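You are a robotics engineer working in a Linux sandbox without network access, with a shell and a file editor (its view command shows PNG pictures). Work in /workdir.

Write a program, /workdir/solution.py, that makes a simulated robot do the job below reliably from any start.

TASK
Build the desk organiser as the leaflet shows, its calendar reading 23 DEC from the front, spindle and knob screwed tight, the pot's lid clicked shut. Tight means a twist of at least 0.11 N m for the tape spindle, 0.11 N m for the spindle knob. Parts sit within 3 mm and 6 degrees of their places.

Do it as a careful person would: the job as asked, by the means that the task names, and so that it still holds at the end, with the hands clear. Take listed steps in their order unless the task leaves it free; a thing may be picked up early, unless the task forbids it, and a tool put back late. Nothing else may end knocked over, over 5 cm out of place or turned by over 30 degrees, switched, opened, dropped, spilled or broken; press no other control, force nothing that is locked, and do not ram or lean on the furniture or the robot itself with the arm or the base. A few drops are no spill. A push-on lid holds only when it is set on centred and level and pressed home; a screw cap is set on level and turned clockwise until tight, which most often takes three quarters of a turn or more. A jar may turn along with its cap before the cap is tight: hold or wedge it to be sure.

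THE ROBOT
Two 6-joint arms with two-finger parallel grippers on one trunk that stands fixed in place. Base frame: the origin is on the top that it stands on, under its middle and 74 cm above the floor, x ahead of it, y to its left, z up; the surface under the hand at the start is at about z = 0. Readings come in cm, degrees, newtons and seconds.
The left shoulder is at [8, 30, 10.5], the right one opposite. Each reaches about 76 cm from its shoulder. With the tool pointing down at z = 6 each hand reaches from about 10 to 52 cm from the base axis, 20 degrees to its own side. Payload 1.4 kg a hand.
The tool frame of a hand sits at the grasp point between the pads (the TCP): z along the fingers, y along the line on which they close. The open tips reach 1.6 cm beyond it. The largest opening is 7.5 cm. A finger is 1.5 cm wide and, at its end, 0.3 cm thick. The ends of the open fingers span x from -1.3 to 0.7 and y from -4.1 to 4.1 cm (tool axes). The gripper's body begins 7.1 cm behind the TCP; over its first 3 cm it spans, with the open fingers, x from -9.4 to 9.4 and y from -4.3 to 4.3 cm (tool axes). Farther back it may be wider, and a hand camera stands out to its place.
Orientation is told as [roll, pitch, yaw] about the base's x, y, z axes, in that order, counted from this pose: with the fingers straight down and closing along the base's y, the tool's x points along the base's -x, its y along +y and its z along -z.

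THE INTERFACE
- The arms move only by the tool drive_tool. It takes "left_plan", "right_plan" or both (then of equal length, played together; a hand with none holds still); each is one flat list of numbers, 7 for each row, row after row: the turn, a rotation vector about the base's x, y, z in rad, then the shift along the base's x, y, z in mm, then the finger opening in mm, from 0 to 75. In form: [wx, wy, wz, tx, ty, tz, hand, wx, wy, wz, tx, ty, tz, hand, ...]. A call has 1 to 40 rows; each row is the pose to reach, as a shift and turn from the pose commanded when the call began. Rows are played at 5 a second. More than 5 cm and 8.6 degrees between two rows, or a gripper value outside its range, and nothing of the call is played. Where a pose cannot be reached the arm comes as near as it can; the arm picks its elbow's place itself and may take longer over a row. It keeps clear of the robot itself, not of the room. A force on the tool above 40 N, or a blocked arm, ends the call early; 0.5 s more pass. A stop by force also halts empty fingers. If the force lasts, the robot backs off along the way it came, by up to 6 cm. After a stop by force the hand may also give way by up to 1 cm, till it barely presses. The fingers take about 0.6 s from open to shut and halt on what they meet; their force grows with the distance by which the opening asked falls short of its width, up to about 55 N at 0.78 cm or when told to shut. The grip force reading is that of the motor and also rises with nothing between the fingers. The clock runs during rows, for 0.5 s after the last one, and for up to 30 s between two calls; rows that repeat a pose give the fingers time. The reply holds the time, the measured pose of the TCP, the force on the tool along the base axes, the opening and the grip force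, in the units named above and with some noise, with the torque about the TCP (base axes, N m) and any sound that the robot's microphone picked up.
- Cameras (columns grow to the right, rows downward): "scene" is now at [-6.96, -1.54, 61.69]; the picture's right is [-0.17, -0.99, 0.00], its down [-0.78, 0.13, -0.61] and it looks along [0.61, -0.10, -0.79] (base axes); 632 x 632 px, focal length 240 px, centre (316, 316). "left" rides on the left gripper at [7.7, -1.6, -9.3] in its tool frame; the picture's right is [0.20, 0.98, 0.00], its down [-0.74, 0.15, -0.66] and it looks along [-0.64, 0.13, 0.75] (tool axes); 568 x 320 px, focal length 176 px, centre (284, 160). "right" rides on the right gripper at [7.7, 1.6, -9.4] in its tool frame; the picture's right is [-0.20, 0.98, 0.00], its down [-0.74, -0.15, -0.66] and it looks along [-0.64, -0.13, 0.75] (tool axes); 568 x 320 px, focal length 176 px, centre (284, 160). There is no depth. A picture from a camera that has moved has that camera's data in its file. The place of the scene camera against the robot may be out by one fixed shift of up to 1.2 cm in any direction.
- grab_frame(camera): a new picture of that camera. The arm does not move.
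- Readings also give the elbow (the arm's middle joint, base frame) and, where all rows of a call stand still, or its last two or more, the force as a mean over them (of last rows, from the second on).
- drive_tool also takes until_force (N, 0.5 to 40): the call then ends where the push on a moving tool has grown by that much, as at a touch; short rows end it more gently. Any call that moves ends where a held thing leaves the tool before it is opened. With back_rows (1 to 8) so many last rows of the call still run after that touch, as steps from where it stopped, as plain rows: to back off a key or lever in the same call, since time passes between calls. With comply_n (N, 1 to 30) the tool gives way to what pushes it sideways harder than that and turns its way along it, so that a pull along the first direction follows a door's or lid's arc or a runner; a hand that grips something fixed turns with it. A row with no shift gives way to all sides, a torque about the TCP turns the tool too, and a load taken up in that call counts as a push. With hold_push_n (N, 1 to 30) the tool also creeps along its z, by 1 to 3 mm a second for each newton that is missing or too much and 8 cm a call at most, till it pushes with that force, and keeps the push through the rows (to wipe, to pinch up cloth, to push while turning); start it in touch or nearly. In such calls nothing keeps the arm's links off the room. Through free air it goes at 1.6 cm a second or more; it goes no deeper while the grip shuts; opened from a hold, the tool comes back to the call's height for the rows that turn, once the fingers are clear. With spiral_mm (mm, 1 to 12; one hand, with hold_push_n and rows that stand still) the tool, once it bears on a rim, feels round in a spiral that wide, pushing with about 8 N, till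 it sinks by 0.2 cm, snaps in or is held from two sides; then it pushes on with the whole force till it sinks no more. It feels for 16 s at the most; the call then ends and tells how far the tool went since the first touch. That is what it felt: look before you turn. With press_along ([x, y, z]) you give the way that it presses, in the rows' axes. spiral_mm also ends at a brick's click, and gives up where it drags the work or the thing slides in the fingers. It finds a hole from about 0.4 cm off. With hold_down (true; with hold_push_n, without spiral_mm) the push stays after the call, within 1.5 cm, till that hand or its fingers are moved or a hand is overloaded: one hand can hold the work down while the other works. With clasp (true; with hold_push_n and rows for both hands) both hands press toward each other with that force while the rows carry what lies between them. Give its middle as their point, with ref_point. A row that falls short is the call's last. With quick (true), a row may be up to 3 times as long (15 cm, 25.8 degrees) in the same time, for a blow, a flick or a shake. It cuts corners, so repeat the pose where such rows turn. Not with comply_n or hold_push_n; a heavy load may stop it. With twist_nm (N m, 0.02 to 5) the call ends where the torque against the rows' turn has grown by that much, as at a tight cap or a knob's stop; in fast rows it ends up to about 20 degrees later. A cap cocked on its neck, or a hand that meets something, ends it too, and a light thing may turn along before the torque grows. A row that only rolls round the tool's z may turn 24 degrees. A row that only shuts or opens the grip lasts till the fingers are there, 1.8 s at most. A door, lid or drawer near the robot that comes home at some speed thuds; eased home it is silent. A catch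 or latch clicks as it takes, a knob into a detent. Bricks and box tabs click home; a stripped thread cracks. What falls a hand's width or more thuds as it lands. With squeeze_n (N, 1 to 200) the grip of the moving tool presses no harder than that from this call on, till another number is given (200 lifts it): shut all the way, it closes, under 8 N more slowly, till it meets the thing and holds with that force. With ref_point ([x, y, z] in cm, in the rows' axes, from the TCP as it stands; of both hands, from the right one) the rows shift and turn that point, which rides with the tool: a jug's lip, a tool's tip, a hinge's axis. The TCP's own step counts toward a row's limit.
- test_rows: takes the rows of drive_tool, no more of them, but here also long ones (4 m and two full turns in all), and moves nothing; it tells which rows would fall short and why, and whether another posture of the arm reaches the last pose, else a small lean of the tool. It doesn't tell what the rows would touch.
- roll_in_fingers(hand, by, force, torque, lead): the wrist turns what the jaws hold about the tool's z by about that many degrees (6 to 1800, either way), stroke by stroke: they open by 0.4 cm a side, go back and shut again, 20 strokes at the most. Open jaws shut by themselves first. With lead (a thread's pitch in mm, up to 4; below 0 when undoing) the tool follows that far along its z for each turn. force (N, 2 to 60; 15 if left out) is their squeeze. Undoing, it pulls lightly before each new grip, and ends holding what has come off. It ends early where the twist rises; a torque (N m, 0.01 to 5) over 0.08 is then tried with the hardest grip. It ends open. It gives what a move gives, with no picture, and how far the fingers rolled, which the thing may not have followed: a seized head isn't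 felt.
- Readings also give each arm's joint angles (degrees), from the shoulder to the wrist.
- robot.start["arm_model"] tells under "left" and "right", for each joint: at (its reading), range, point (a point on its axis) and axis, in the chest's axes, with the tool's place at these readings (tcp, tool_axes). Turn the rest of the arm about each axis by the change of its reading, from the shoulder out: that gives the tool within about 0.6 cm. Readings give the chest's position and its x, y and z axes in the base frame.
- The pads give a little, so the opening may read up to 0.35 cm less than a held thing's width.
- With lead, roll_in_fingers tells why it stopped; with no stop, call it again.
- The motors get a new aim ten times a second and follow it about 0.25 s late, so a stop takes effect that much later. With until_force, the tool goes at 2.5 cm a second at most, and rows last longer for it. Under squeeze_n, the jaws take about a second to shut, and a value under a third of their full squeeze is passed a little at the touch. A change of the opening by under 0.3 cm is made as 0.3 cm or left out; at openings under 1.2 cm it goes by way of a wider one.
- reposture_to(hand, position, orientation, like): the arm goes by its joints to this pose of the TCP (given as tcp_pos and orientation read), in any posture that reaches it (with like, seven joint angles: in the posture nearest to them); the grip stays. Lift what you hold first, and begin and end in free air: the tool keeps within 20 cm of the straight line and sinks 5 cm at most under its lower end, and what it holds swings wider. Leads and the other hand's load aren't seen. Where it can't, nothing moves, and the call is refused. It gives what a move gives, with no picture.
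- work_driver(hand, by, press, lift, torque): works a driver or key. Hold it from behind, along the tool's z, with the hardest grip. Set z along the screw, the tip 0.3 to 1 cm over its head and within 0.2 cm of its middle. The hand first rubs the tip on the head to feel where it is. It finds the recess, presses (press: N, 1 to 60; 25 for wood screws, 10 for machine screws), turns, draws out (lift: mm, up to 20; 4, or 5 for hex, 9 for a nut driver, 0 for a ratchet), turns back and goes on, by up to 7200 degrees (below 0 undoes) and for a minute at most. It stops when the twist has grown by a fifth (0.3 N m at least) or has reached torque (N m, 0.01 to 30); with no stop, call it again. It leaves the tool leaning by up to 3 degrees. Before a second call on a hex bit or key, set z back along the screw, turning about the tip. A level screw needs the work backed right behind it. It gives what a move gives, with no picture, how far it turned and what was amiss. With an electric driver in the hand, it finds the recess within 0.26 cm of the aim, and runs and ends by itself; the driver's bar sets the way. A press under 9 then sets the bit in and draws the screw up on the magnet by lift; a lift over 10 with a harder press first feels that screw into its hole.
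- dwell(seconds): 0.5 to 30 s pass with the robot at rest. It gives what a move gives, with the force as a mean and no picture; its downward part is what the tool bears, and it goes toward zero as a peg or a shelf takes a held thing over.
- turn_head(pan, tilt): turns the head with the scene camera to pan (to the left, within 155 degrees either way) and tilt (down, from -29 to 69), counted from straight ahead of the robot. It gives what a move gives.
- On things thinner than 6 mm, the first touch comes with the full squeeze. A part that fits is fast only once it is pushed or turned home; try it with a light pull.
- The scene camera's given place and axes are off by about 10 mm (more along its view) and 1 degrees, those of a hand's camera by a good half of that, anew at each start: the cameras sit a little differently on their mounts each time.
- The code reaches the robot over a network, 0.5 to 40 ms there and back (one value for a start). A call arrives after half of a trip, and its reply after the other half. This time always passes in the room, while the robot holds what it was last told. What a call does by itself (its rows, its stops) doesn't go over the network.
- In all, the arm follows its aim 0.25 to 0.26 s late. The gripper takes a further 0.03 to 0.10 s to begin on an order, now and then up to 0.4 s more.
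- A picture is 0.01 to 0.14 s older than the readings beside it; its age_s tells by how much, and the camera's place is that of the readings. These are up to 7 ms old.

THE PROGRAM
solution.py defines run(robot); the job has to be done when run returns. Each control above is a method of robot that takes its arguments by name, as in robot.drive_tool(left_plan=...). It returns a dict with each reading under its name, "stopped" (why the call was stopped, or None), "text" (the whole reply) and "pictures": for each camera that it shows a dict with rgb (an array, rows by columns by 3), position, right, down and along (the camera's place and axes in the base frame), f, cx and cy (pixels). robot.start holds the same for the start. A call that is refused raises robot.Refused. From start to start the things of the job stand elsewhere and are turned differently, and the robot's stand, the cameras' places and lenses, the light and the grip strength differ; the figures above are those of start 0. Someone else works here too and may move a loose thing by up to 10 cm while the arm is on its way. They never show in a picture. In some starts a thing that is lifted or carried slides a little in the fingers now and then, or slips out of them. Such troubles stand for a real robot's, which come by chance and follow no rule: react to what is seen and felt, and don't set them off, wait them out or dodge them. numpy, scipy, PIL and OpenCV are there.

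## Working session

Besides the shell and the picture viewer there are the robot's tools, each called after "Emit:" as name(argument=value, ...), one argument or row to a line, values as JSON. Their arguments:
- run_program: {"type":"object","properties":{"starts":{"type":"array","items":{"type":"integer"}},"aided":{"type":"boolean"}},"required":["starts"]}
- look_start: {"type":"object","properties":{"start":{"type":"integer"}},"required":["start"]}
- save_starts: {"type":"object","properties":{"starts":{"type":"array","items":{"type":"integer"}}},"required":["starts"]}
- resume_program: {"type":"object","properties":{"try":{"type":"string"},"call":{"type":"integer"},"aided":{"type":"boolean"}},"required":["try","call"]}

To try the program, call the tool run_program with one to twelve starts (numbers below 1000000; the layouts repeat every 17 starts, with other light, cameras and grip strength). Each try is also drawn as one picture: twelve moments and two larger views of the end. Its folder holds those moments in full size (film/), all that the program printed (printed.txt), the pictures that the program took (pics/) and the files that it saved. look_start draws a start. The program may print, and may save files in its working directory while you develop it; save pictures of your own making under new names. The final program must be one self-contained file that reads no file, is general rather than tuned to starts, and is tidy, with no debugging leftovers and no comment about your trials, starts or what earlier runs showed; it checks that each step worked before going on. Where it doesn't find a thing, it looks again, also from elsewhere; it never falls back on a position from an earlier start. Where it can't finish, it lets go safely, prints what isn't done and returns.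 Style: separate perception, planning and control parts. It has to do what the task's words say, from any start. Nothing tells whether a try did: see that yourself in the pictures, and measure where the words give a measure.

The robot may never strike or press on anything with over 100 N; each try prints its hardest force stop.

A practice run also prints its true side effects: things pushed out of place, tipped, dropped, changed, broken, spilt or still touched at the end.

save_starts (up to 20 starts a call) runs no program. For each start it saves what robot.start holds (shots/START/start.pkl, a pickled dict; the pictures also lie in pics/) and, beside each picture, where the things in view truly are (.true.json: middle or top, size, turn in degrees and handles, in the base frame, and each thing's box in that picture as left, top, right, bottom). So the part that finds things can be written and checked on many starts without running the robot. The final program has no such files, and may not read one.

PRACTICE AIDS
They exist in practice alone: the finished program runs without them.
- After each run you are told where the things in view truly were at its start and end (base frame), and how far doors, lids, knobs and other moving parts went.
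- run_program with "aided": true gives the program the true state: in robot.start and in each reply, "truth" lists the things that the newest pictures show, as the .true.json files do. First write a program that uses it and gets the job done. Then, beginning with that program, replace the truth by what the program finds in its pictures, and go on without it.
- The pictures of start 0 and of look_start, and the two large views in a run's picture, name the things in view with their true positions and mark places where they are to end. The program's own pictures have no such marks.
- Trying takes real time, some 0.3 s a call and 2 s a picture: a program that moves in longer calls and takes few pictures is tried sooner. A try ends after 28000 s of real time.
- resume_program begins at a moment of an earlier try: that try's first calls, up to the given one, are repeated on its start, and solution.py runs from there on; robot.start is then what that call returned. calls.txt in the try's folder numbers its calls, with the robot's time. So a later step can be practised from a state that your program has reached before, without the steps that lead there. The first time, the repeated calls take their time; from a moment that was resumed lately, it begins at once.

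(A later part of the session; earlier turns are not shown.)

View /workdir/v/a.png

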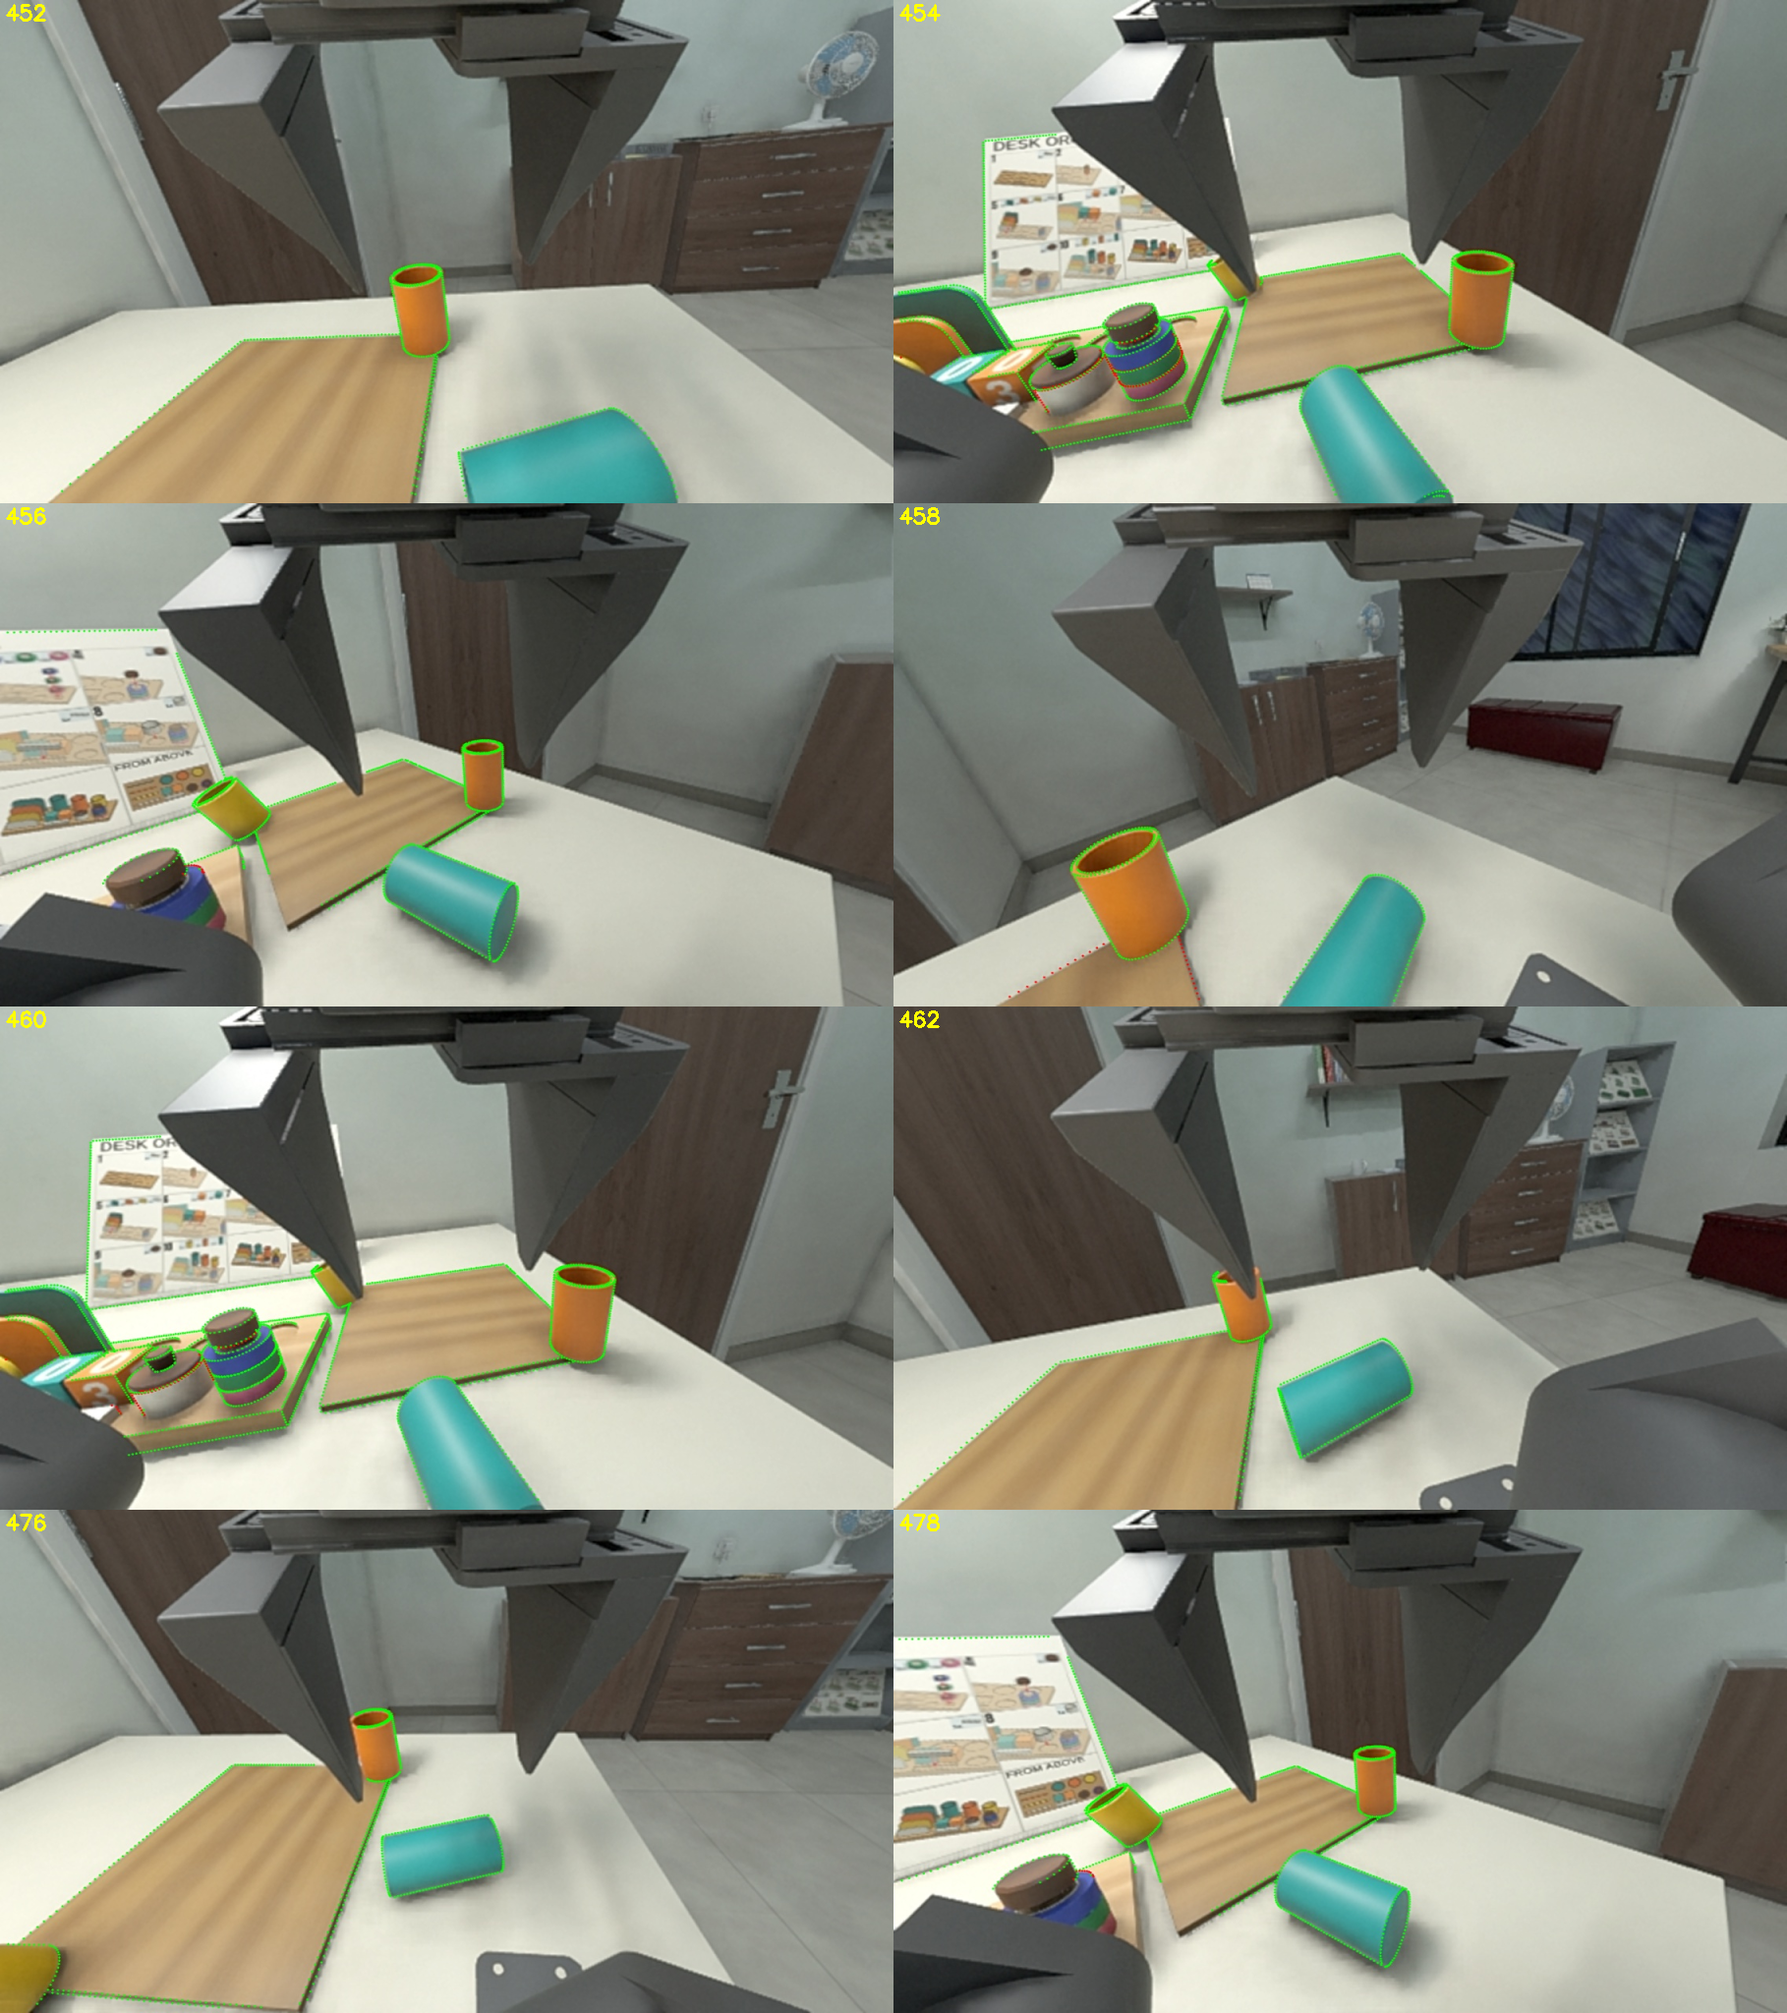

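```bash
cd /workdir; cat src/55_moves.py
```

```text
# ---------------------------------------------------------------------------
# Planning: grasps, and the moves that bring a part to its seat
# ---------------------------------------------------------------------------

PICK_GAP, TIGHT_GAP, RELEASE_GAP = 0.7, 0.35, 0.2
REGRASP_COST = 6.0
# grasp is the tool's pose in the part's axes, and opening that of the fingers round the part's width.
# The part is to be turned by spin against its spot: a pose on the table or in the rack, or None for its seat.
Move = collections.namedtuple("Move", "side grasp width opening spin spot")


@functools.cache
def grasps_of(kind):
    """Tool poses in a part's axes, the width between the pads in each, and its cost."""
    rows = []
    for grip in kind.grips:
        first = X if grip.closing @ Z else -Z
        for angle in np.arange(-180, 180, 7.5):
            along = rot(grip.closing * angle * DEG) @ first
            rotation = np.c_[np.cross(grip.closing, along), grip.closing, along]
            rows += [(pose(point - depth * along, rotation), grip.width, 0.4 * i + 0.8 * k + 1.5 * abs(point[0]))
                     for i, point in enumerate(grip.points) for k, depth in enumerate(grip.depths)
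                     if abs(angle) <= grip.lean]
    return [np.array(column) for column in zip(*rows)]


def way_out(tool):
    """The most upward direction in which open fingers can leave what is between them."""
    return unit(Z - tool[:3, 1] * tool[2, 1])


def way_out_length(part, place, tool):
    """How far the open fingers have to go to be clear of the part."""
    top = apply(place, part.shape.corners)[:, 2].max()
    return max(top + 1.0 - apply(tool, 1.6 * Z)[2], 2.0)


def screw_stroke(world, side, part, grasp, sense):
    """The postures along the longest stroke that an arm can make round a part on its stud."""
    hand, seat = world.hands[side], seat_pose(world, part)
    angles = sense * np.arange(48) * 5 * DEG
    heights = seat_error(world, part)[0][2] + PITCH * np.minimum(angles, 0) / (2 * math.pi)
    spins = rot_z(yaw_of(inverse(seat) @ hand.pose @ inverse(grasp)) + angles)
    joints = hand.joints_for(seat @ pose(heights[:, None] * Z, spins) @ grasp)
    margins = hand.margin(joints)
    gaps = Space(world, side, part).gaps(joints, gripper_body(part.shape.size[0] + 2 * PICK_GAP))
    free = (margins >= min(4 * DEG, margins[0])) & (gaps >= np.minimum(0.3, gaps[0] - 0.2)).all(1)
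    return np.vstack([hand.joints, joints[1:max(2, np.r_[free, False].argmin())]])


def free_slots(world, part):
    """Poses in which the part could be put back into the rack."""
    others = [thing for thing in world.known() if not thing.fixture and thing is not part]
    points = surface_of(part.shape.solids[0], 1.2)
    slots = [world.things["rack"].pose @ slot for slot in part.kind.slots]
    return np.reshape([slot @ part.kind.spins for slot in slots
                       if all(thing.shape.distance(apply(inverse(thing.pose) @ slot, points)).min() > 1 for thing in others)], (-1, 4, 4))


def free_spots(world, part):
    """Poses in which the part could be put down on flat, open ground."""
    points = grid_points((13, 46), (-62, 24), 3.0)
    radius = part.shape.radius
    around = world.floor((points[:, None] + circle(radius + 1, sides=12)).reshape(-1, 2)).reshape(len(points), -1)
    floors = world.floor(points)
    room = np.linalg.norm(points[:, None] - [hand.chain.foot[:2] for hand in world.hands.values()], axis=2).min(1) - 12
    for thing in world.known():
        if thing is not part and thing.name not in ("tray", "rack"):
            level = apply(inverse(thing.pose), np.c_[points, floors + 1])
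            room = np.minimum(room, thing.shape.distance(level) - radius)
    merit = np.where((np.ptp(np.c_[around, floors], axis=1) < 0.1) & (room > 1.5), np.minimum(room, 7), -math.inf)
    merit -= 0.06 * sum(np.linalg.norm(points - place[:2, 3], axis=1) for place in (part.pose, seat_pose(world, part)))
    attitudes = []
    for rest, turn in itertools.product(part.kind.rests, [UPRIGHT] if part.kind.round else part.kind.turns):
        if abs(rest @ turn @ part.shape.size)[2] < 5 or part.kind.round:
            attitudes += [rot_z(yaw * DEG) @ rest @ turn for yaw in range(0, 360 if part.kind.round else part.kind.period, 15)]
    attitudes = np.reshape(attitudes, (-1, 3, 3))
    heights = -(attitudes[:, 2] @ part.shape.corners.T).min(1)
    spots = []
    while len(spots) < 12 and merit.max() > -math.inf:
        best = merit.argmax()
        spots.append(pose(np.r_[points[best], floors[best]] + heights[:, None] * Z, attitudes))
        merit[np.linalg.norm(points - points[best], axis=1) < 7] = -math.inf
    return np.reshape(spots, (-1, 4, 4))


class MovePlanner:
    """Searches for the cheapest chain of picks and placings, with either arm, from where a part
    lies to its seat. Costs are rough at first, and are made exact only along the best chain."""

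    def __init__(self, world, part, gap):
        self.world, self.part, self.kind, self.gap = world, part, part.kind, gap
        self.grasps, self.widths, self.preferences = grasps_of(part.kind)
        if part.holder:
            self.grasps = np.concatenate([inverse(part.local)[None], self.grasps])
            self.widths, self.preferences = np.r_[part.held_width + 0.1, self.widths], np.r_[0, self.preferences]
        self.spaces = {side: Space(world, side, part, alone=True) for side in SIDES}
        self.places, self.roles = np.zeros((0, 4, 4)), np.zeros(0, str)
        self.costs, self.exact = np.zeros((0, 2 * len(self.grasps))), set()
        self.add(part.pose @ self.kind.spins, "source")
        self.held = len(self.grasps) * (part.holder is world.hands[SIDES[1]]) if part.holder else None
        if part.holder:
            self.costs[:] = math.inf
            self.costs[0, self.held], self.exact = 0.0, {(0, self.held)}
        self.add(seat_pose(world, part) @ self.kind.spins, "seat")

    def add(self, places, role):
        upward = np.einsum("pi,gij->pgj", places[:, 2], self.grasps)
        down, cant = -upward[..., 2], abs(upward[..., 1])
        bottoms = (places[:, 2, :3] @ self.part.shape.corners.T).min(1) + places[:, 2, 3]
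        lowest = (upward[..., :3] @ GRIPPER_PROFILE.T).min(-1) + upward[..., 3]
        fit = (down > 0.3) & (cant < 0.4) & (lowest > bottoms[:, None] + 0.15)
        if role == "seat" and self.kind.fastening:
            fit &= self.grasps[:, 2, 2] < -0.993
        rows, columns = np.nonzero(fit)
        tools = places[rows] @ self.grasps[columns]
        costs = np.full((len(places), 2, len(self.grasps)), math.inf)
        for index, side in enumerate(SIDES):
            hand = self.world.hands[side]
            joints = hand.joints_for(tools)
            reach = reach_cost(hand, joints) + 5 * (role == "seat" and self.kind.fastening == "screw") * (joints[:, 5] > 0)
            costs[:, index][fit] = reach + (np.arccos(down[fit].clip(-1, 1)) / (25 * DEG)) ** 2 + 4 * cant[fit]
        costs += self.preferences / 2
        for failure in self.part.failures:
            near = np.linalg.norm(tools[:, :2, 3] - failure[:2, 3], axis=1) < 4
            likeness = np.exp(((tools[:, :3, :3] * failure[:3, :3]).sum((1, 2)) - 3) / 0.15)
            costs[rows, :, columns] += (2 * near * likeness)[:, None]
        self.places, self.roles = np.concatenate([self.places, places]), np.r_[self.roles, [role] * len(places)]
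        self.costs = np.vstack([self.costs, costs.reshape(-1, self.costs.shape[1])])

    def column(self, column):
        index, grasp = divmod(column, len(self.grasps))
        return SIDES[index], self.grasps[grasp], self.widths[grasp]

    def crowding(self, row, column):
        """The cost of what stands near the gripper on its way in and out."""
        side, grasp, width = self.column(column)
        space, place, seat = self.spaces[side], self.places[row], self.roles[row] == "seat"
        tool = place @ grasp
        length = max(way_out_length(self.part, place, tool), seat * (self.kind.entry + 2.0))
        joints = space.hand.joints_for(shifted(tool, np.linspace(0, length, 6)[:, None] * way_out(tool)))
        opening = min(width + (RELEASE_GAP if seat else 2 * self.gap), WIDEST)
        body = gripper_body(opening)
        gaps = space.gaps(joints, body).min(0)
        own = (self.part.shape.distance(apply(grasp, body[:, :3])) - body[:, 3]).min()
        # A grasp that is already made may count on the tipping by which the part goes in.
        margin, least = space.hand.margin(joints).min(), -7 * DEG if seat and column == self.held else DEG / 2
        if min(gaps.min(), own) < (-0.1 if seat else 0.1) or margin < least:
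            return math.inf
        hidden_share = self.world.hidden_share(side, shifted(tool, length * Z), place[:3, 3], opening, self.part)
        cost = 0.6 * np.maximum(1 / (gaps.clip(0) + 0.05) - 1 / space.wishes, 0).sum() + 3 * hidden_share
        return cost + (3 * DEG / max(margin, DEG) if seat else 6 * hidden_share ** 4)

    def cheapest(self):
        """The cost of the best chain by the present costs, and its links: from, column, to."""
        ahead, stages = np.where(self.roles == "seat", 0.0, math.inf), []
        for _ in range(3 if "spot" in self.roles else 1):
            landing = self.costs + np.where(self.roles == "source", math.inf, ahead)[:, None]
            total = self.costs + landing.min(0) + REGRASP_COST
            stages.append((total.argmin(1), landing.argmin(0)))
            ahead = np.where(self.roles == "seat", 0.0, total.min(1))
        row = np.where(self.roles == "source", ahead, math.inf).argmin()
        cost, chain = ahead[row], []
        for columns, rows in reversed(stages):
            if cost < math.inf and self.roles[row] != "seat":
                chain.append((row, columns[row], rows[columns[row]]))
                row = chain[-1][2]
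        return cost, chain

    def search(self, rounds):
        for _ in range(rounds):
            cost, chain = self.cheapest()
            rough = {(row, column) for start, column, end in chain for row in (start, end)} - self.exact
            if not rough:
                return cost, chain
            for entry in rough:
                self.costs[entry] += self.crowding(*entry)
            self.exact |= rough
        unchecked = np.ones(self.costs.shape, bool)
        unchecked[tuple(zip(*self.exact))] = False
        kept, self.costs = self.costs, np.where(unchecked, math.inf, self.costs)
        best, self.costs = self.cheapest(), kept
        return best

    def first_move(self):
        """The move to make now, or None."""
        cost, chain = self.search(400)
        if cost > 2 * REGRASP_COST + 6 and not self.part.seated:
            self.add((free_slots if self.kind.slots else free_spots)(self.world, self.part), "spot")
            cost, chain = self.search(300)
        if cost == math.inf:
            return None
        start, column, end = chain[0]
        side, grasp, width = self.column(column)
        spin, opening = self.kind.spins[start], min(width + 2 * self.gap, WIDEST)
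        if self.roles[end] == "spot":
            return Move(side, spin @ grasp, width, opening, np.eye(4), self.places[end] @ inverse(spin))
        return Move(side, spin @ grasp, width, opening, self.kind.spins[end - len(self.kind.spins)] @ inverse(spin), None)


def plan_move(world, part):
    """The next move for a part, or None; where there is little room the fingers open less widely."""
    return MovePlanner(world, part, PICK_GAP).first_move() or MovePlanner(world, part, TIGHT_GAP).first_move()
```

```bash
cd /workdir; tail -qn1 runs/030_*/log.txt | cut -c1-200; cat src/25_kit.py
```

```text
calls 503 cpu 64.35176012299999 {'drive_tool': 2148, 'grab_frame': 128}
calls 493 cpu 65.532345935 {'drive_tool': 1975, 'grab_frame': 123}
calls 550 cpu 60.502139637000006 {'drive_tool': 2221, 'grab_frame': 144}
# ---------------------------------------------------------------------------
# The kit. The base's x runs to the right and its y to the back; a part's origin is its middle.
# ---------------------------------------------------------------------------

BASE_BOTTOM, SLOT_FLOOR, WELL_FLOOR, BASE_TOP = 0.2, 0.75, 1.35, 2.0
STUD, STUD_LENGTH, THREAD_LENGTH, PITCH, SPINDLE_LENGTH = (12.6, -3.6), 1.0, 0.6, 0.1, 5.0
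SLOTS = [(-10.5, y) for y in (4.8, 1.6, -1.6, -4.8)]
CUP_WELLS = [(x, 3.8) for x in (-1.5, 4.7, 10.9)]
CUBE_WELLS = [(-2.8, -1.8), (1.2, -1.8)]
BAR_WELL, POT_WELL, POT_HEIGHT = (-0.8, -5.4), (6.6, -3.6), 3.2
RACK_SLOTS = [(x, 6.5) for x in (-8.4, -2.8, 2.8, 8.4)]
RACK_SLOT_FLOOR = 0.4

UPRIGHT, FLAT, LYING, OVERTURNED = np.eye(3), rot_x(90 * DEG), rot_y(90 * DEG), rot_x(180 * DEG)
QUARTER_TURNS = sorted(Rotation.create_group("O").as_matrix().round(), key=lambda turn: -np.trace(turn))
# The outward, rightward and upward directions of a block's faces.
FACES = {"front": (-Y, X, Z), "right": (X, Y, Z), "back": (Y, -X, Z), "left": (-X, -Y, Z),
         "top": (Z, X, Y), "bottom": (-Z, X, -Y)}
PRINT_GRAIN = 0.1
ROUND = 36


def lettering(text, width, height, ink=1):
    """A print, as brightness over a square of 8 cm."""
    sheet = np.zeros((200, 500), np.uint8)
    cv2.putText(sheet, text, (30, 150), cv2.FONT_HERSHEY_SIMPLEX, 5, 255, 22)
    x, y, columns, rows = cv2.boundingRect(sheet)
    if text == "1":
        columns = 2 * columns - 20
        sheet[y + rows - 18:y + rows, x:x + columns] = 255
    half = round(width / PRINT_GRAIN / 2), round(height / PRINT_GRAIN / 2)
    letters = cv2.resize(sheet[y:y + rows, x:x + columns], (2 * half[0], 2 * half[1]), interpolation=cv2.INTER_AREA)
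    return ink * ndimage.gaussian_filter(np.pad(letters / 255, [(40 - half[1],), (40 - half[0],)]), 1.0)


# The pads close along an axis, round one of some points, which lies one of some depths beyond the TCP.
# lean limits the angle between the fingers and the part's own downward direction.
Grip = collections.namedtuple("Grip", "closing width points depths lean")
GENTLE, FIRM = 25, 45
# A part enters its well by one corner: it leans toward one of some directions (the best first) and stops
# short of the wall there, by so many degrees and cm along x and y. The corner can then sink by the depth bite.
Tipping = collections.namedtuple("Tipping", "directions lean inset bite")
LEVEL = Tipping([(0, 0)], (0, 0), (0, 0), 0.65)


class Kind:
    """One piece of the kit: its shape, how it can lie and be held, and where it belongs on the base.

    rests are the attitudes in which it is put down, falls those in which it may also end up, turns
    those that leave its outline as it is, and prints what tells the turns apart. spins is the
    number of equal ways round its own z. It goes into its seat on the carrier by the length entry,
    and is fastened by "screw", by "click" or not at all; until then it stands higher by the length
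    proud. key is the solid and colour to seek, period the turn after which it looks the same, and
    squeeze the force with which it is held. slots are its possible poses in the rack."""

    def __init__(self, name, shape, seat=None, grips=(), rests=(UPRIGHT,), falls=(), turns=(UPRIGHT,), prints=None,
                 spins=1, carrier="base", entry=None, fastening=None, key=None, period=180, squeeze=GENTLE, slots=(),
                 tipping=LEVEL):
        self.name, self.shape, self.grips, self.carrier, self.fastening = name, shape, grips, carrier, fastening
        self.rests, self.falls, self.turns, self.prints, self.period = rests, falls, turns, prints or {}, period
        self.round, self.squeeze, self.slots, self.tipping = spins == ROUND, squeeze, slots, tipping
        self.proud = THREAD_LENGTH if fastening == "screw" else 0.0
        self.board = "tray" if self.round else "rack"
        self.spins = pose(rotation=rot_z(np.arange(spins) * 2 * math.pi / spins))
        self.key_corners, self.key_colour = key or (shape.corners, shape.colour)
        self.seat = None if seat is None else pose((*seat[0], seat[1] - shape.corners[:, 2].min()))
        self.entry = entry or (seat and BASE_TOP - seat[1])
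        self.threaded = bool(seat) and seat[0] == STUD and not fastening


def base_kind():
    marks = [rim_edges(rectangle(9.12, 0.72, at), BASE_TOP, SHADE, SHADE) for at in SLOTS]
    wells = [circle(2.46, at, 48) for at in CUP_WELLS] + [rectangle(3.72, 3.72, at) for at in CUBE_WELLS]
    wells += [rectangle(7.72, 1.72, BAR_WELL), circle(2.26, POT_WELL, 48)]
    marks += [rim_edges(well, BASE_TOP, UNSEEN, SHADE) for well in wells]
    stud = prism(circle(0.3, STUD, 8), BASE_TOP, BASE_TOP + STUD_LENGTH)
    return Kind("base", Shape("wood", [prism(rectangle(32, 14), BASE_BOTTOM, BASE_TOP)], marks, [stud]), period=360)


def board_kind(name, height, slots=(), extras=()):
    marks = [rim_edges(rectangle(0.72, 9.12, at), height, SHADE, SHADE) for at in slots]
    return Kind(name, Shape("wood", [prism(rectangle(23, 25), 0, height)], marks, extras, step=0.4))


def leaflet_kind():
    def card(low, high, margin):
        return [(s * math.sin(30 * DEG) + back, side * (21 - margin), s * math.cos(30 * DEG))
                for s in (low, high) for side in (1, -1) for back in (0, 0.1)]
    strut = Solid(card(0.2, 20, 1) + [(19, 20, 0), (19, -20, 0)])
    return Kind("leaflet", Shape("white", [Solid(card(0, 30, 0))], plain=[strut], step=0.5),
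                key=(np.array(card(0.8, 29, 1.2)), "print"))


def vessel_kind(name, colour, radius, height, at):
    shape = Shape(colour, [prism(circle(radius), -height / 2, height / 2)],
                  [rim_edges(circle(radius - 0.25), height / 2, SHADE, SHADE)])
    heights = (height / 2 - 3.3, height / 2 - 2.2, height / 2 - 1.0, 1.5 - height / 2) if height > 4 else (0.2,)
    grip = Grip(Y, 2 * radius, [z * Z for z in heights], (0.6, 1.0), 180)
    return Kind(name, shape, (at, WELL_FLOOR), [grip], (UPRIGHT, LYING), turns=(UPRIGHT, OVERTURNED),
                spins=ROUND, tipping=Tipping(circle(1, sides=8), (8, 8), (0.3, 0.3), 0.33))


def roll_kind(colour, level):
    cores = [rim_edges(circle(1.5), up * 0.75, OUTLINE, OUTLINE, up) for up in (1, -1)]
    shape = Shape(colour, [prism(circle(2.3), -0.75, 0.75)], cores)
    grip = Grip(Y, 4.6, [0 * Z], (1.1, 1.35), 180)
    return Kind(f"{colour} roll", shape, (STUD, BASE_TOP + 1.5 * level), [grip], falls=(LYING,),
                spins=ROUND, entry=SPINDLE_LENGTH - 1.5 * level)


def divider_kind(colour, height, at):
    arc = np.linspace(0, math.pi / 2, 7)
    half = [(4.5, -height / 2)] + [(2.5 + 2 * math.cos(a), height / 2 - 2 + 2 * math.sin(a)) for a in arc]
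    shape = Shape(colour, [Solid([(side * x, y, z) for x, z in half for side in (1, -1) for y in (0.3, -0.3)])])
    grip = Grip(Y, 0.6, [(height / 2 - 1.9) * Z + x * X for x in (0, 2.3, -2.3)], (0.2, 0.8, 1.4), 55)
    slots = [pose((*slot, RACK_SLOT_FLOOR + height / 2), rot_z(-90 * DEG)) for slot in RACK_SLOTS]
    return Kind(f"{colour} divider", shape, (at, SLOT_FLOOR), [grip], (), (FLAT,), spins=2, period=360,
                squeeze=FIRM, slots=slots, tipping=Tipping([(1, 0), (-1, 0)], (6, 0), (0.7, 0), 0.65))


def block_kind(name, colour, size, seat, prints, depths, period, tipping):
    half = np.array(size) / 2
    turns = [turn for turn in QUARTER_TURNS if np.allclose(abs(turn @ half), half)]
    grips = [Grip(side * axis, width, [0 * Z], depths, 180)
             for axis, width in zip((X, Y, Z), size) for side in (1, -1) if width < WIDEST - 1]
    return Kind(name, Shape(colour, [box(-half, half)]), seat, grips, turns=turns, prints=prints, period=period,
                squeeze=FIRM, tipping=tipping)


def cube_kind(colour, digits, at):
    prints = {face: lettering(digit, 1.75, 2.55) for face, digit in zip(FACES, digits)}
    out = np.sign(at[0])
    tipping = Tipping([(out, 1), (out, -1), (-out, 1), (-out, -1), (out, 0), (0, 1), (0, -1)], (6.5, 6.5), (0.28, 0.28), 0.4)
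    return block_kind(f"{colour} cube", colour, (3.6, 3.6, 3.6), (at, WELL_FLOOR + 0.1), prints, (0.8, 1.5, 2.0), 90, tipping)


def bar_kind():
    months = {"front": "DEC", "top": "NOV", "back": "OCT"}
    prints = {face: lettering(month, 3.3, 1.15, -1) for face, month in months.items()}
    tipping = Tipping([(1, -1), (-1, -1), (1, 0), (-1, 0)], (4, 9), (0.5, 0.2), 0.22)
    return block_kind("month bar", "white", (7.6, 1.6, 1.6), (BAR_WELL, WELL_FLOOR), prints, (1.2, 1.7), 180, tipping)


def spindle_kind():
    top = SPINDLE_LENGTH / 2
    stud = prism(circle(0.3, sides=8), top, top + STUD_LENGTH)
    shape = Shape("wood", [turned_solid((1.3, -top), (1.3, top - 0.2), (1.1, top))], plain=[stud])
    return Kind("spindle", shape, (STUD, BASE_TOP), [Grip(Y, 2.6, [1.0 * Z], (0.3, 1.0), 180)], falls=(LYING,),
                spins=ROUND, entry=STUD_LENGTH, fastening="screw", key=(stud.corners, "metal"), period=360)


def knob_kind():
    shape = Shape("brown", [turned_solid((1.68, -0.75), (1.68, 0.55), (1.4, 0.75))])
    return Kind("knob", shape, (STUD, BASE_TOP + SPINDLE_LENGTH), [Grip(Y, 3.3, [0 * Z], (1.1, 1.35), 30)],
                spins=ROUND, entry=STUD_LENGTH, fastening="screw")


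def lid_kind():
    disc = turned_solid((2.2, -0.75), (2.2, -0.47), (2.12, -0.33), (1.97, -0.25))
    handle = turned_solid((0.62, -0.25), (0.8, 1.05), (0.55, 1.25))
    shape = Shape("brown", [disc, handle], plain=[prism(circle(1.9, sides=16), -1.25, -0.75)])
    return Kind("lid", shape, (POT_WELL, WELL_FLOOR + POT_HEIGHT - 0.5), [Grip(Y, 1.6, [0.5 * Z], (1.1, 1.35), 30)],
                spins=ROUND, carrier="pot", entry=0.5, fastening="click")


FIXTURES = [base_kind(), board_kind("tray", 0.8),
            board_kind("rack", 1.6, RACK_SLOTS, [box((-9.8, -9.2, 1.6), (-6.2, -3.8, 2.3))]), leaflet_kind()]
# The parts, in the order of the leaflet's steps.
PARTS = [
    spindle_kind(),
    roll_kind("pink", 0), roll_kind("green", 1), roll_kind("blue", 2),
    knob_kind(),
    divider_kind("teal", 9.5, SLOTS[0]), divider_kind("orange", 8.0, SLOTS[1]),
    divider_kind("yellow", 6.5, SLOTS[2]), divider_kind("white", 5.0, SLOTS[3]),
    cube_kind("teal", "286701", CUBE_WELLS[0]), cube_kind("orange", "352401", CUBE_WELLS[1]),
    bar_kind(),
    vessel_kind("pot", "white", 2.2, POT_HEIGHT, POT_WELL),
    lid_kind(),
    vessel_kind("teal cup", "teal", 2.4, 9.0, CUP_WELLS[0]),
    vessel_kind("orange cup", "orange", 2.4, 7.5, CUP_WELLS[1]),
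    vessel_kind("yellow cup", "yellow", 2.4, 6.0, CUP_WELLS[2]),
]
```

```bash
cd /workdir; cat src/60_arm.py src/50_routes.py
```

```text
# ---------------------------------------------------------------------------
# Control: moving one arm
# ---------------------------------------------------------------------------


class Setback(Exception):
    """A step did not go as planned."""


class Arm:
    """Brings a hand's true pose where it is wanted. Each command leads by as much as its joint trails."""

    TRAIL = Hand.FRICTION + Hand.BACKLASH
    FREE_LEAN = 24 * DEG

    def __init__(self, robot, world, side):
        self.robot, self.world, self.side = robot, world, side
        self.hand = world.hands[side]
        self.chain = self.hand.chain
        self.command, self.opening = self.hand.joints, self.hand.opening
        self.snapped = False

    def drive(self, rows, **options):
        """Plays rows of joint commands in one call. Tells whether nothing stopped the arm."""
        origin, tools = self.chain.forward(self.command), self.chain.forward(np.array(rows))
        turns = Rotation.from_matrix(tools[:, :3, :3] @ origin[:3, :3].T).as_rotvec()
        plan = np.c_[turns, 10 * (tools[:, :3, 3] - origin[:3, 3]), np.full(len(tools), 10 * min(self.opening, WIDEST))]
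        try:
            reply = self.robot.drive_tool(**{f"{self.side}_plan": plan.ravel().tolist()}, **options)
        except self.robot.Refused as refusal:
            self.command = self.hand.reading
            raise Setback(f"a move was refused: {refusal}") from refusal
        self.world.read(reply, self.side, rows)
        short = "out of reach" in reply["text"]
        self.command = self.hand.reading if reply["stopped"] or short else rows[-1]
        self.snapped |= any(sound in str(reply.get("heard")) for sound in ("snap", "click"))
        part = self.world.load_of(self.hand)
        if part and self.opening == 0 and self.hand.opening < part.held_width - 0.35:
            part.dropped()
            raise Setback(f"the {part.name} slipped out")
        if short:
            raise Setback("the arm fell short")
        return not reply["stopped"]

    def play(self, path, speeds, pace=7 * DEG, pause=False, **options):
        """Follows some postures, at speeds in cm a row and turning by pace a row at most;
        with pause the fingers move first."""
        tools = self.chain.forward(path)
        steps = np.diff(path, axis=0)
        lengths = np.maximum(np.linalg.norm(np.diff(tools[:, :3, 3], axis=0), axis=1),
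                             0.6 * np.linalg.norm(steps * LEVERS, axis=1))
        turns = Rotation.from_matrix(tools[1:, :3, :3] @ tools[:-1, :3, :3].swapaxes(1, 2)).magnitude()
        gone = lengths.cumsum() - lengths / 2
        speeds = np.minimum(speeds, 0.3 + 0.6 * np.minimum(gone, lengths.sum() - gone))
        times = np.r_[0, (np.maximum(lengths / speeds, turns / pace) + 1e-6).cumsum()]
        ticks = np.linspace(0, times[-1], math.ceil(times[-1]) + 1)
        postures = np.transpose([np.interp(ticks, times, column) for column in path.T])
        rows, lead, last = [self.command] * int(pause), self.lead(), self.hand.joints
        for joints in postures[1:]:
            moving = abs(joints - last) > 0.04 * DEG
            lead, last = np.where(moving, self.TRAIL * np.sign(joints - last), lead), np.where(moving, joints, last)
            rows.append(joints + lead)
        rows.append(rows[-1])
        return all(self.drive(chunk, **options) for chunk in np.array_split(rows, math.ceil(len(rows) / 40)))

    def lead(self):
        """The share of the command's lead over the readings that friction accounts for."""
        return np.clip(self.command - self.hand.joints, -1.2 * self.TRAIL, 1.2 * self.TRAIL)

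    def relax(self):
        """In free air the command cannot be far from the readings, unless a joint is held at its end."""
        trace_lag(self)
        if self.hand.margin(self.hand.joints) < 4 * DEG:
            self.ease()
        self.command = self.hand.joints + self.lead()

    def ease(self):
        """Takes a hard push off whatever the tool bears on."""
        for _ in range(2):
            lag = difference(self.chain.forward(self.hand.joints), self.chain.forward(self.command))
            if norm(lag[:3]) > 0.45 or norm(lag[3:]) > 2.5 * DEG:
                self.drive(np.linspace(self.command, self.hand.joints, 4)[1:])

    def glide(self, goal, speed=1.5, leeway=DEG, **options):
        """Moves the tool along a straight line, as far as the joints' ranges let it."""
        here, step = self.hand.joints, difference(self.hand.pose, goal)
        shares = np.linspace(0, 1, 3 + int(2 * norm(step[:3]) + 20 * norm(step[3:])))[1:]
        path = self.hand.joints_near(np.array([nudged(self.hand.pose, share * step) for share in shares]), leeway)
        low, high = self.hand.limits(path)
        within = path.clip(np.minimum(low, here), np.maximum(high, here))
        if abs(path - within).max() > leeway:
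            raise Setback("a place is out of reach")
        return self.play(np.vstack([here, within]), speed, **options)

    def move(self, goal, speed=1.5):
        """A straight move through free air."""
        if not self.glide(goal, speed):
            raise Setback("the arm was stopped")
        self.relax()

    def settle(self, goal, tolerance, point=(0, 0, 0), height_weight=1.0):
        """Corrects the tool's pose until a point in its axes is in place."""
        for _ in range(3):
            miss = apply(goal, point) - apply(self.hand.pose, point)
            trace("settle", miss, difference(self.hand.pose, goal)[3:] / DEG)
            if norm(miss * [1, 1, height_weight]) < tolerance and norm(difference(self.hand.pose, goal)[3:]) < tolerance / 7:
                return
            self.move(goal)
        if norm(apply(goal, point) - apply(self.hand.pose, point)) > 0.6:
            raise Setback("the hand did not get to its place")

    def travel(self, joints, opening=None):
        """Goes to a posture, round everything that is known; empty fingers first take a new opening."""
        space, load = Space(self.world, self.side), self.world.load_of(self.hand)
        change = opening is not None and abs(opening - self.hand.opening) > 0.3
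        if change:
            roomy = space.room_to_open(opening)
            if norm(roomy - self.hand.joints) > DEG:
                self.travel(roomy)
            self.opening = opening
        body = loaded_body(self.hand.opening, load, load.local) if load else gripper_body(self.opening)
        route = space.route(self.hand.joints, joints, body)
        if route is None:
            raise Setback("there is no free way")
        if not self.play(route[0], np.clip(route[1][1:], 0.8, 3.0 if load else 3.5), pause=change):
            raise Setback("the arm was stopped")
        self.relax()

    def park(self):
        self.travel(self.hand.joints_for(PARKED[self.side]), None if self.world.load_of(self.hand) else WIDEST)

    def withdraw(self, part, opening):
        """Opens the fingers and takes them up and away from a part."""
        tool, self.opening = self.hand.pose, min(opening, WIDEST)
        goal = shifted(tool, (way_out_length(part, part.pose, tool) + 0.6) * way_out(tool))
        for _ in range(3):
            if self.glide(goal, 1.0, self.FREE_LEAN, pause=True) and self.hand.pose[2, 3] > goal[2, 3] - 0.5:
                return self.relax()
        raise Setback("the fingers did not come clear")

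    def grip(self, squeeze):
        self.opening = 0
        self.drive([self.command], squeeze_n=squeeze)

    def rub(self, goal, sweep, drift):
        """Swings the tool to and fro about a pose, while it drifts to one side and the other."""
        swings = np.sin(np.arange(41) * math.pi / 4)
        drifts = np.interp(np.arange(41), (0, 6, 14, 36, 40), (0, 0, 1, -1, 0))
        self.play(self.hand.joints_for(shifted(goal, swings[:, None] * sweep + drifts[:, None] * drift)), 0.25)

    def press(self, goal, depth, newtons):
        """Aims below a pose, which makes the soft arm bear down, up to a force."""
        self.drive(self.hand.joints_for(shifted(goal, -np.linspace(0.3, depth, 14)[:, None] * Z)), until_force=newtons)
        self.ease()
# ---------------------------------------------------------------------------
# Planning: free space, routes and viewpoints
# ---------------------------------------------------------------------------

ROOM = 1.6
TALLEST_PART = 10.5
# How far the gripper goes for a radian of each joint.
LEVERS = np.array([40, 35, 30, 24, 18, 12])
PARKED = {"left": hand_pose((26, 44, 17), 35 * DEG, 8 * DEG), "right": hand_pose((6, -56, 17), -90 * DEG, 8 * DEG)}


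def padded(points, pad):
    return np.c_[points, np.full(len(points), pad)]


@functools.cache
def surface_of(solid, step):
    return solid.surface(step)


def gripper_body(opening):
    """Points on the gripper, each with the padding that it needs."""
    fingers = [padded(surface_of(solid, 0.7 if solid.centre[2] > -2 else 1.3) + side * opening / 2 * Y, 0.0)
               for side, solid in FINGER_SOLIDS]
    return np.vstack(fingers + [padded(surface_of(solid, 2.4), 0.4) for solid in (RAIL, MOTOR, CAMERA_ARM)])


def loaded_body(opening, part, in_hand):
    load = [padded(apply(in_hand, surface_of(solid, 1.2)), 0.0) for solid in part.shape.solids]
    return np.vstack([gripper_body(opening)] + load)


class Space:
    """What one arm can run into; alone takes it that the other arm has made way.
    Each obstacle has the clearance that a grasp should keep from it."""

    def __init__(self, world, side, without=None, alone=False):
        self.hand = world.hands[side]
        other_arm = [] if alone else world.arm_solids(SIDES[1 - SIDES.index(side)])
        rows = [(solid, place, 1.0, ROOM) for solid, place in other_arm + [(POST, pose())]]
        for thing in world.known():
            if thing is not without and thing.parent is not self.hand:
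                pad = 0.7 if thing.name == "leaflet" or not (thing.sure or thing.fixture) else 0.0
                wish = 0.3 if thing.fixture and not pad else 0.8 if thing.seated else ROOM
                rows += [(solid, place, pad, wish) for solid, place in thing.placed_solids()]
        self.obstacles = [row[:3] for row in rows]
        self.wishes = np.array([0.3, 0.3] + [row[3] for row in rows])
        self.blind = bool(world.missing())
        self.camera = world.mounts[side][:3, 3] + (0.6, 0, -0.6)

    def own_gap(self, joints):
        """How far the camera keeps from its own upper arm, and the palm from the shoulder."""
        points, _, tools = self.hand.chain.frames(joints)
        camera, palm = (apply_each(tools, np.array([self.camera, (-1, 0, -6)])) - points[:, [1]]).swapaxes(0, 1)
        along = unit(points[:, 2] - points[:, 1])
        beside = camera - along * (camera * along).sum(1, keepdims=True).clip(0, Chain.UPPER)
        return np.minimum(np.linalg.norm(beside, axis=1) - 6.6, np.linalg.norm(palm, axis=1) - 11.7)

    def gaps(self, joints, body):
        """For each posture, its distance from the table, from its own arm and from each obstacle."""
        points, tools = self.hand.frames_at(joints)
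        shares = np.linspace(0.2, 1, 5)[:, None]
        links = [points[:, [i]] + shares * (points[:, [i + 1]] - points[:, [i]]) for i in (2, 3)]
        cloud = np.concatenate([apply_each(tools, body[:, :3])] + links, 1)
        pads = np.r_[body[:, 3], np.full(10, 4.5)]
        lowest = cloud[..., 2] - pads
        gaps = np.full((len(joints), len(self.wishes)), 2 * ROOM)
        gaps[:, 0], gaps[:, 1] = lowest.min(1), self.own_gap(joints)
        low, high = (cloud - pads[:, None]).min(1), (cloud + pads[:, None]).max(1)
        for column, (solid, place, pad) in enumerate(self.obstacles, 2):
            corners = apply(place, solid.corners)
            least, most = corners.min(0) - 2 * ROOM - pad, corners.max(0) + 2 * ROOM + pad
            near = ((high > least) & (low < most)).all(1)
            rows, columns = np.nonzero(near[:, None] & (lowest < most[2]))
            if len(rows):
                distances = solid.distance(apply(inverse(place), cloud[rows, columns])) - pads[columns] - pad
                np.minimum.at(gaps[:, column], rows, distances)
        return gaps

    def clearance(self, joints, body):
        """For each posture, its clearance and how little a route should like it."""
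        gaps = self.gaps(joints, body)
        clearance = np.minimum(gaps.min(1), gaps[:, 0] - TALLEST_PART * self.blind)
        return clearance, 0.5 * np.maximum(2 * ROOM - clearance, 0) ** 2 + 0.3 * np.maximum(TALLEST_PART + ROOM - gaps[:, 0], 0)

    def room_to_open(self, opening):
        """The nearest posture in which the fingers can safely take another opening."""
        here, change = self.hand.joints, abs(opening - self.hand.opening)
        body = np.vstack([gripper_body(width) for width in np.linspace(self.hand.opening, opening, 2 + int(change))])
        postures = np.vstack([here, self.waypoints(here, here, 12, np.random.default_rng(0))])
        lack = np.maximum(0.8 - self.gaps(postures, body).min(1), 0)
        return postures[(np.linalg.norm((postures - here) * LEVERS, axis=1) + 100 * lack).argmin()]

    def waypoints(self, start, end, count, random):
        """Postures above and between two others; where the wrist can bend no farther, the tool leans outward."""
        chain = self.hand.chain
        shifts = random.normal(0, 0.4, (count, 3))
        shifts[:6], shifts[:, 2] = 0, 1
        shifts *= np.r_[1.5, 3, 5, 7, 10, 13, random.uniform(2, 16, count - 6)][:, None]
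        a, b = (chain.solve(shifted(chain.forward(joints), shifts)) for joints in (start, end))
        middles = a + random.uniform(0, 1, (count, 6)) * (b - a)
        middles += random.normal((0, -8, 4, 0, 0, 0), (5, 12, 12, 8, 8, 15), (count, 6)) * DEG
        postures = np.vstack([a, b, middles]).clip(Chain.LOW, Chain.HIGH)
        low, high = self.hand.limits(postures)
        return postures.clip(low + 2 * DEG, high - 2 * DEG)

    def route(self, start, end, body, count=24):
        """The postures and clearances along a safe way, or None. Legs are checked once they look best."""
        if self.gaps(end[None], body).min() < -0.2:
            return None
        nodes = np.vstack([start, end, self.waypoints(start, end, count, np.random.default_rng(count))])
        clearance, dislike = self.clearance(nodes, body)

        def needed(joints):
            away = np.linalg.norm((joints[:, None] - nodes[:2]) * LEVERS, axis=2)
            return np.minimum((clearance[:2] - 0.15 + 0.1 * np.maximum(away - 8, 0)).min(1), ROOM)

        lengths = np.linalg.norm((nodes[:, None] - nodes) * LEVERS, axis=2)
        weights = np.where(clearance >= needed(nodes), 1 + dislike, math.inf)
        costs, legs = (lengths + 1e-6) * (weights[:, None] + weights) / 2 + 1, {}
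        while len(legs) < 25 * count:
            _, before = dijkstra(costs, indices=0, return_predecessors=True)
            if before[1] < 0:
                break
            way = [(before[1], 1)]
            while way[0][0]:
                way.insert(0, (before[way[0][0]], way[0][0]))
            if all(leg in legs for leg in way):
                return [np.concatenate(column) for column in zip(*(legs[leg] for leg in way))]
            for a, b in set(way) - set(legs):
                joints = np.linspace(nodes[a], nodes[b], 2 + int(lengths[a, b] / 1.5))
                gaps, dislikes = self.clearance(joints, body)
                legs[a, b] = joints, gaps
                costs[a, b] = lengths[a, b] * (1 + dislikes.mean()) + 1 if (gaps >= needed(joints)).all() else math.inf
        return self.route(start, end, body, 3 * count) if count < 70 else None


def reach_cost(hand, joints):
    margin = hand.margin(joints)
    return np.where(margin > DEG, 3 * DEG / np.maximum(margin, DEG), math.inf)


def next_sight(world, part, busy):
    """A thing that is still in doubt and the point to look at for it, or None twice."""
    here = world.hands[busy or "right"].pose[:3, 3]
    sights = [(thing, thing.pose[:3, 3]) for thing in world.known()
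              if not (thing.fixture or thing.holder or thing.sure and (thing.legible or thing is not part))]
    for thing in world.missing():
        near = np.exp(-0.5 * (np.linalg.norm(world.ground - world.likely_place(thing), axis=1) / 13) ** 2)
        chance = (near + 0.01) / (1 + thing.searched) ** 2
        spread = np.exp(-(np.linalg.norm(world.ground[:, None] - world.ground, axis=2) / 8) ** 2)
        sights.append((thing, world.ground[(spread @ chance).argmax()]))
    return min(sights, key=lambda sight: norm(sight[1] - here), default=(None, None))


def plan_view(world, thing, target, earlier, busy, sides):
    """An arm and its posture for a close look at a point, unlike the earlier camera places."""
    shapes = np.array(list(itertools.product(np.arange(-180, 180, 15) * DEG, (0, 5, 11), (4 * DEG, 14 * DEG, 28 * DEG))))
    yaws, backs, leans = shapes.T
    spots = target * [1, 1, 0] - backs[:, None] * (rot_z(yaws) @ X) + 15.5 * Z
    tools, options = hand_pose(spots, yaws, leans), []
    for side in sides:
        hand = world.hands[side]
        joints = hand.joints_for(tools)
        cameras = tools @ world.cameras[side].local
        sight = target - cameras[:, :3, 3]
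        costs = reach_cost(hand, joints) + np.linalg.norm(sight, axis=1) / 4 + 1.5 * (side != busy)
        costs += np.linalg.norm((joints - hand.joints) * LEVERS, axis=1) / 40
        costs += 8 * np.maximum(0.85 - (unit(sight) * cameras[:, :3, 2]).sum(1), 0)
        if thing.known and thing.kind.round and not thing.legible:
            costs -= 15 * abs(unit(sight) @ thing.pose[:3, 2])
        if thing.known and thing.kind.slots and thing.last_seen is not None:
            costs -= 8 * abs(unit(sight) @ thing.pose[:3, 1])
        for place in earlier:
            costs += 6 * np.exp(-(np.linalg.norm(cameras[:, :3, 3] - place, axis=1) / 8) ** 2)
        options += [(costs[i], side, joints[i], tools[i]) for i in np.argsort(costs)[:40] if costs[i] < math.inf]
    spaces, best = {side: Space(world, side, alone=True) for side in sides}, (math.inf, None, None)
    for cost, side, joints, tool in sorted(options, key=lambda row: row[0]):
        if cost < best[0] and spaces[side].gaps(joints[None], gripper_body(WIDEST)).min() > ROOM:
            cost += 8 * world.hidden_share(side, tool, target, WIDEST)
            best = min(best, (cost, side, joints), key=lambda row: row[0])
    return best[1:]
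```

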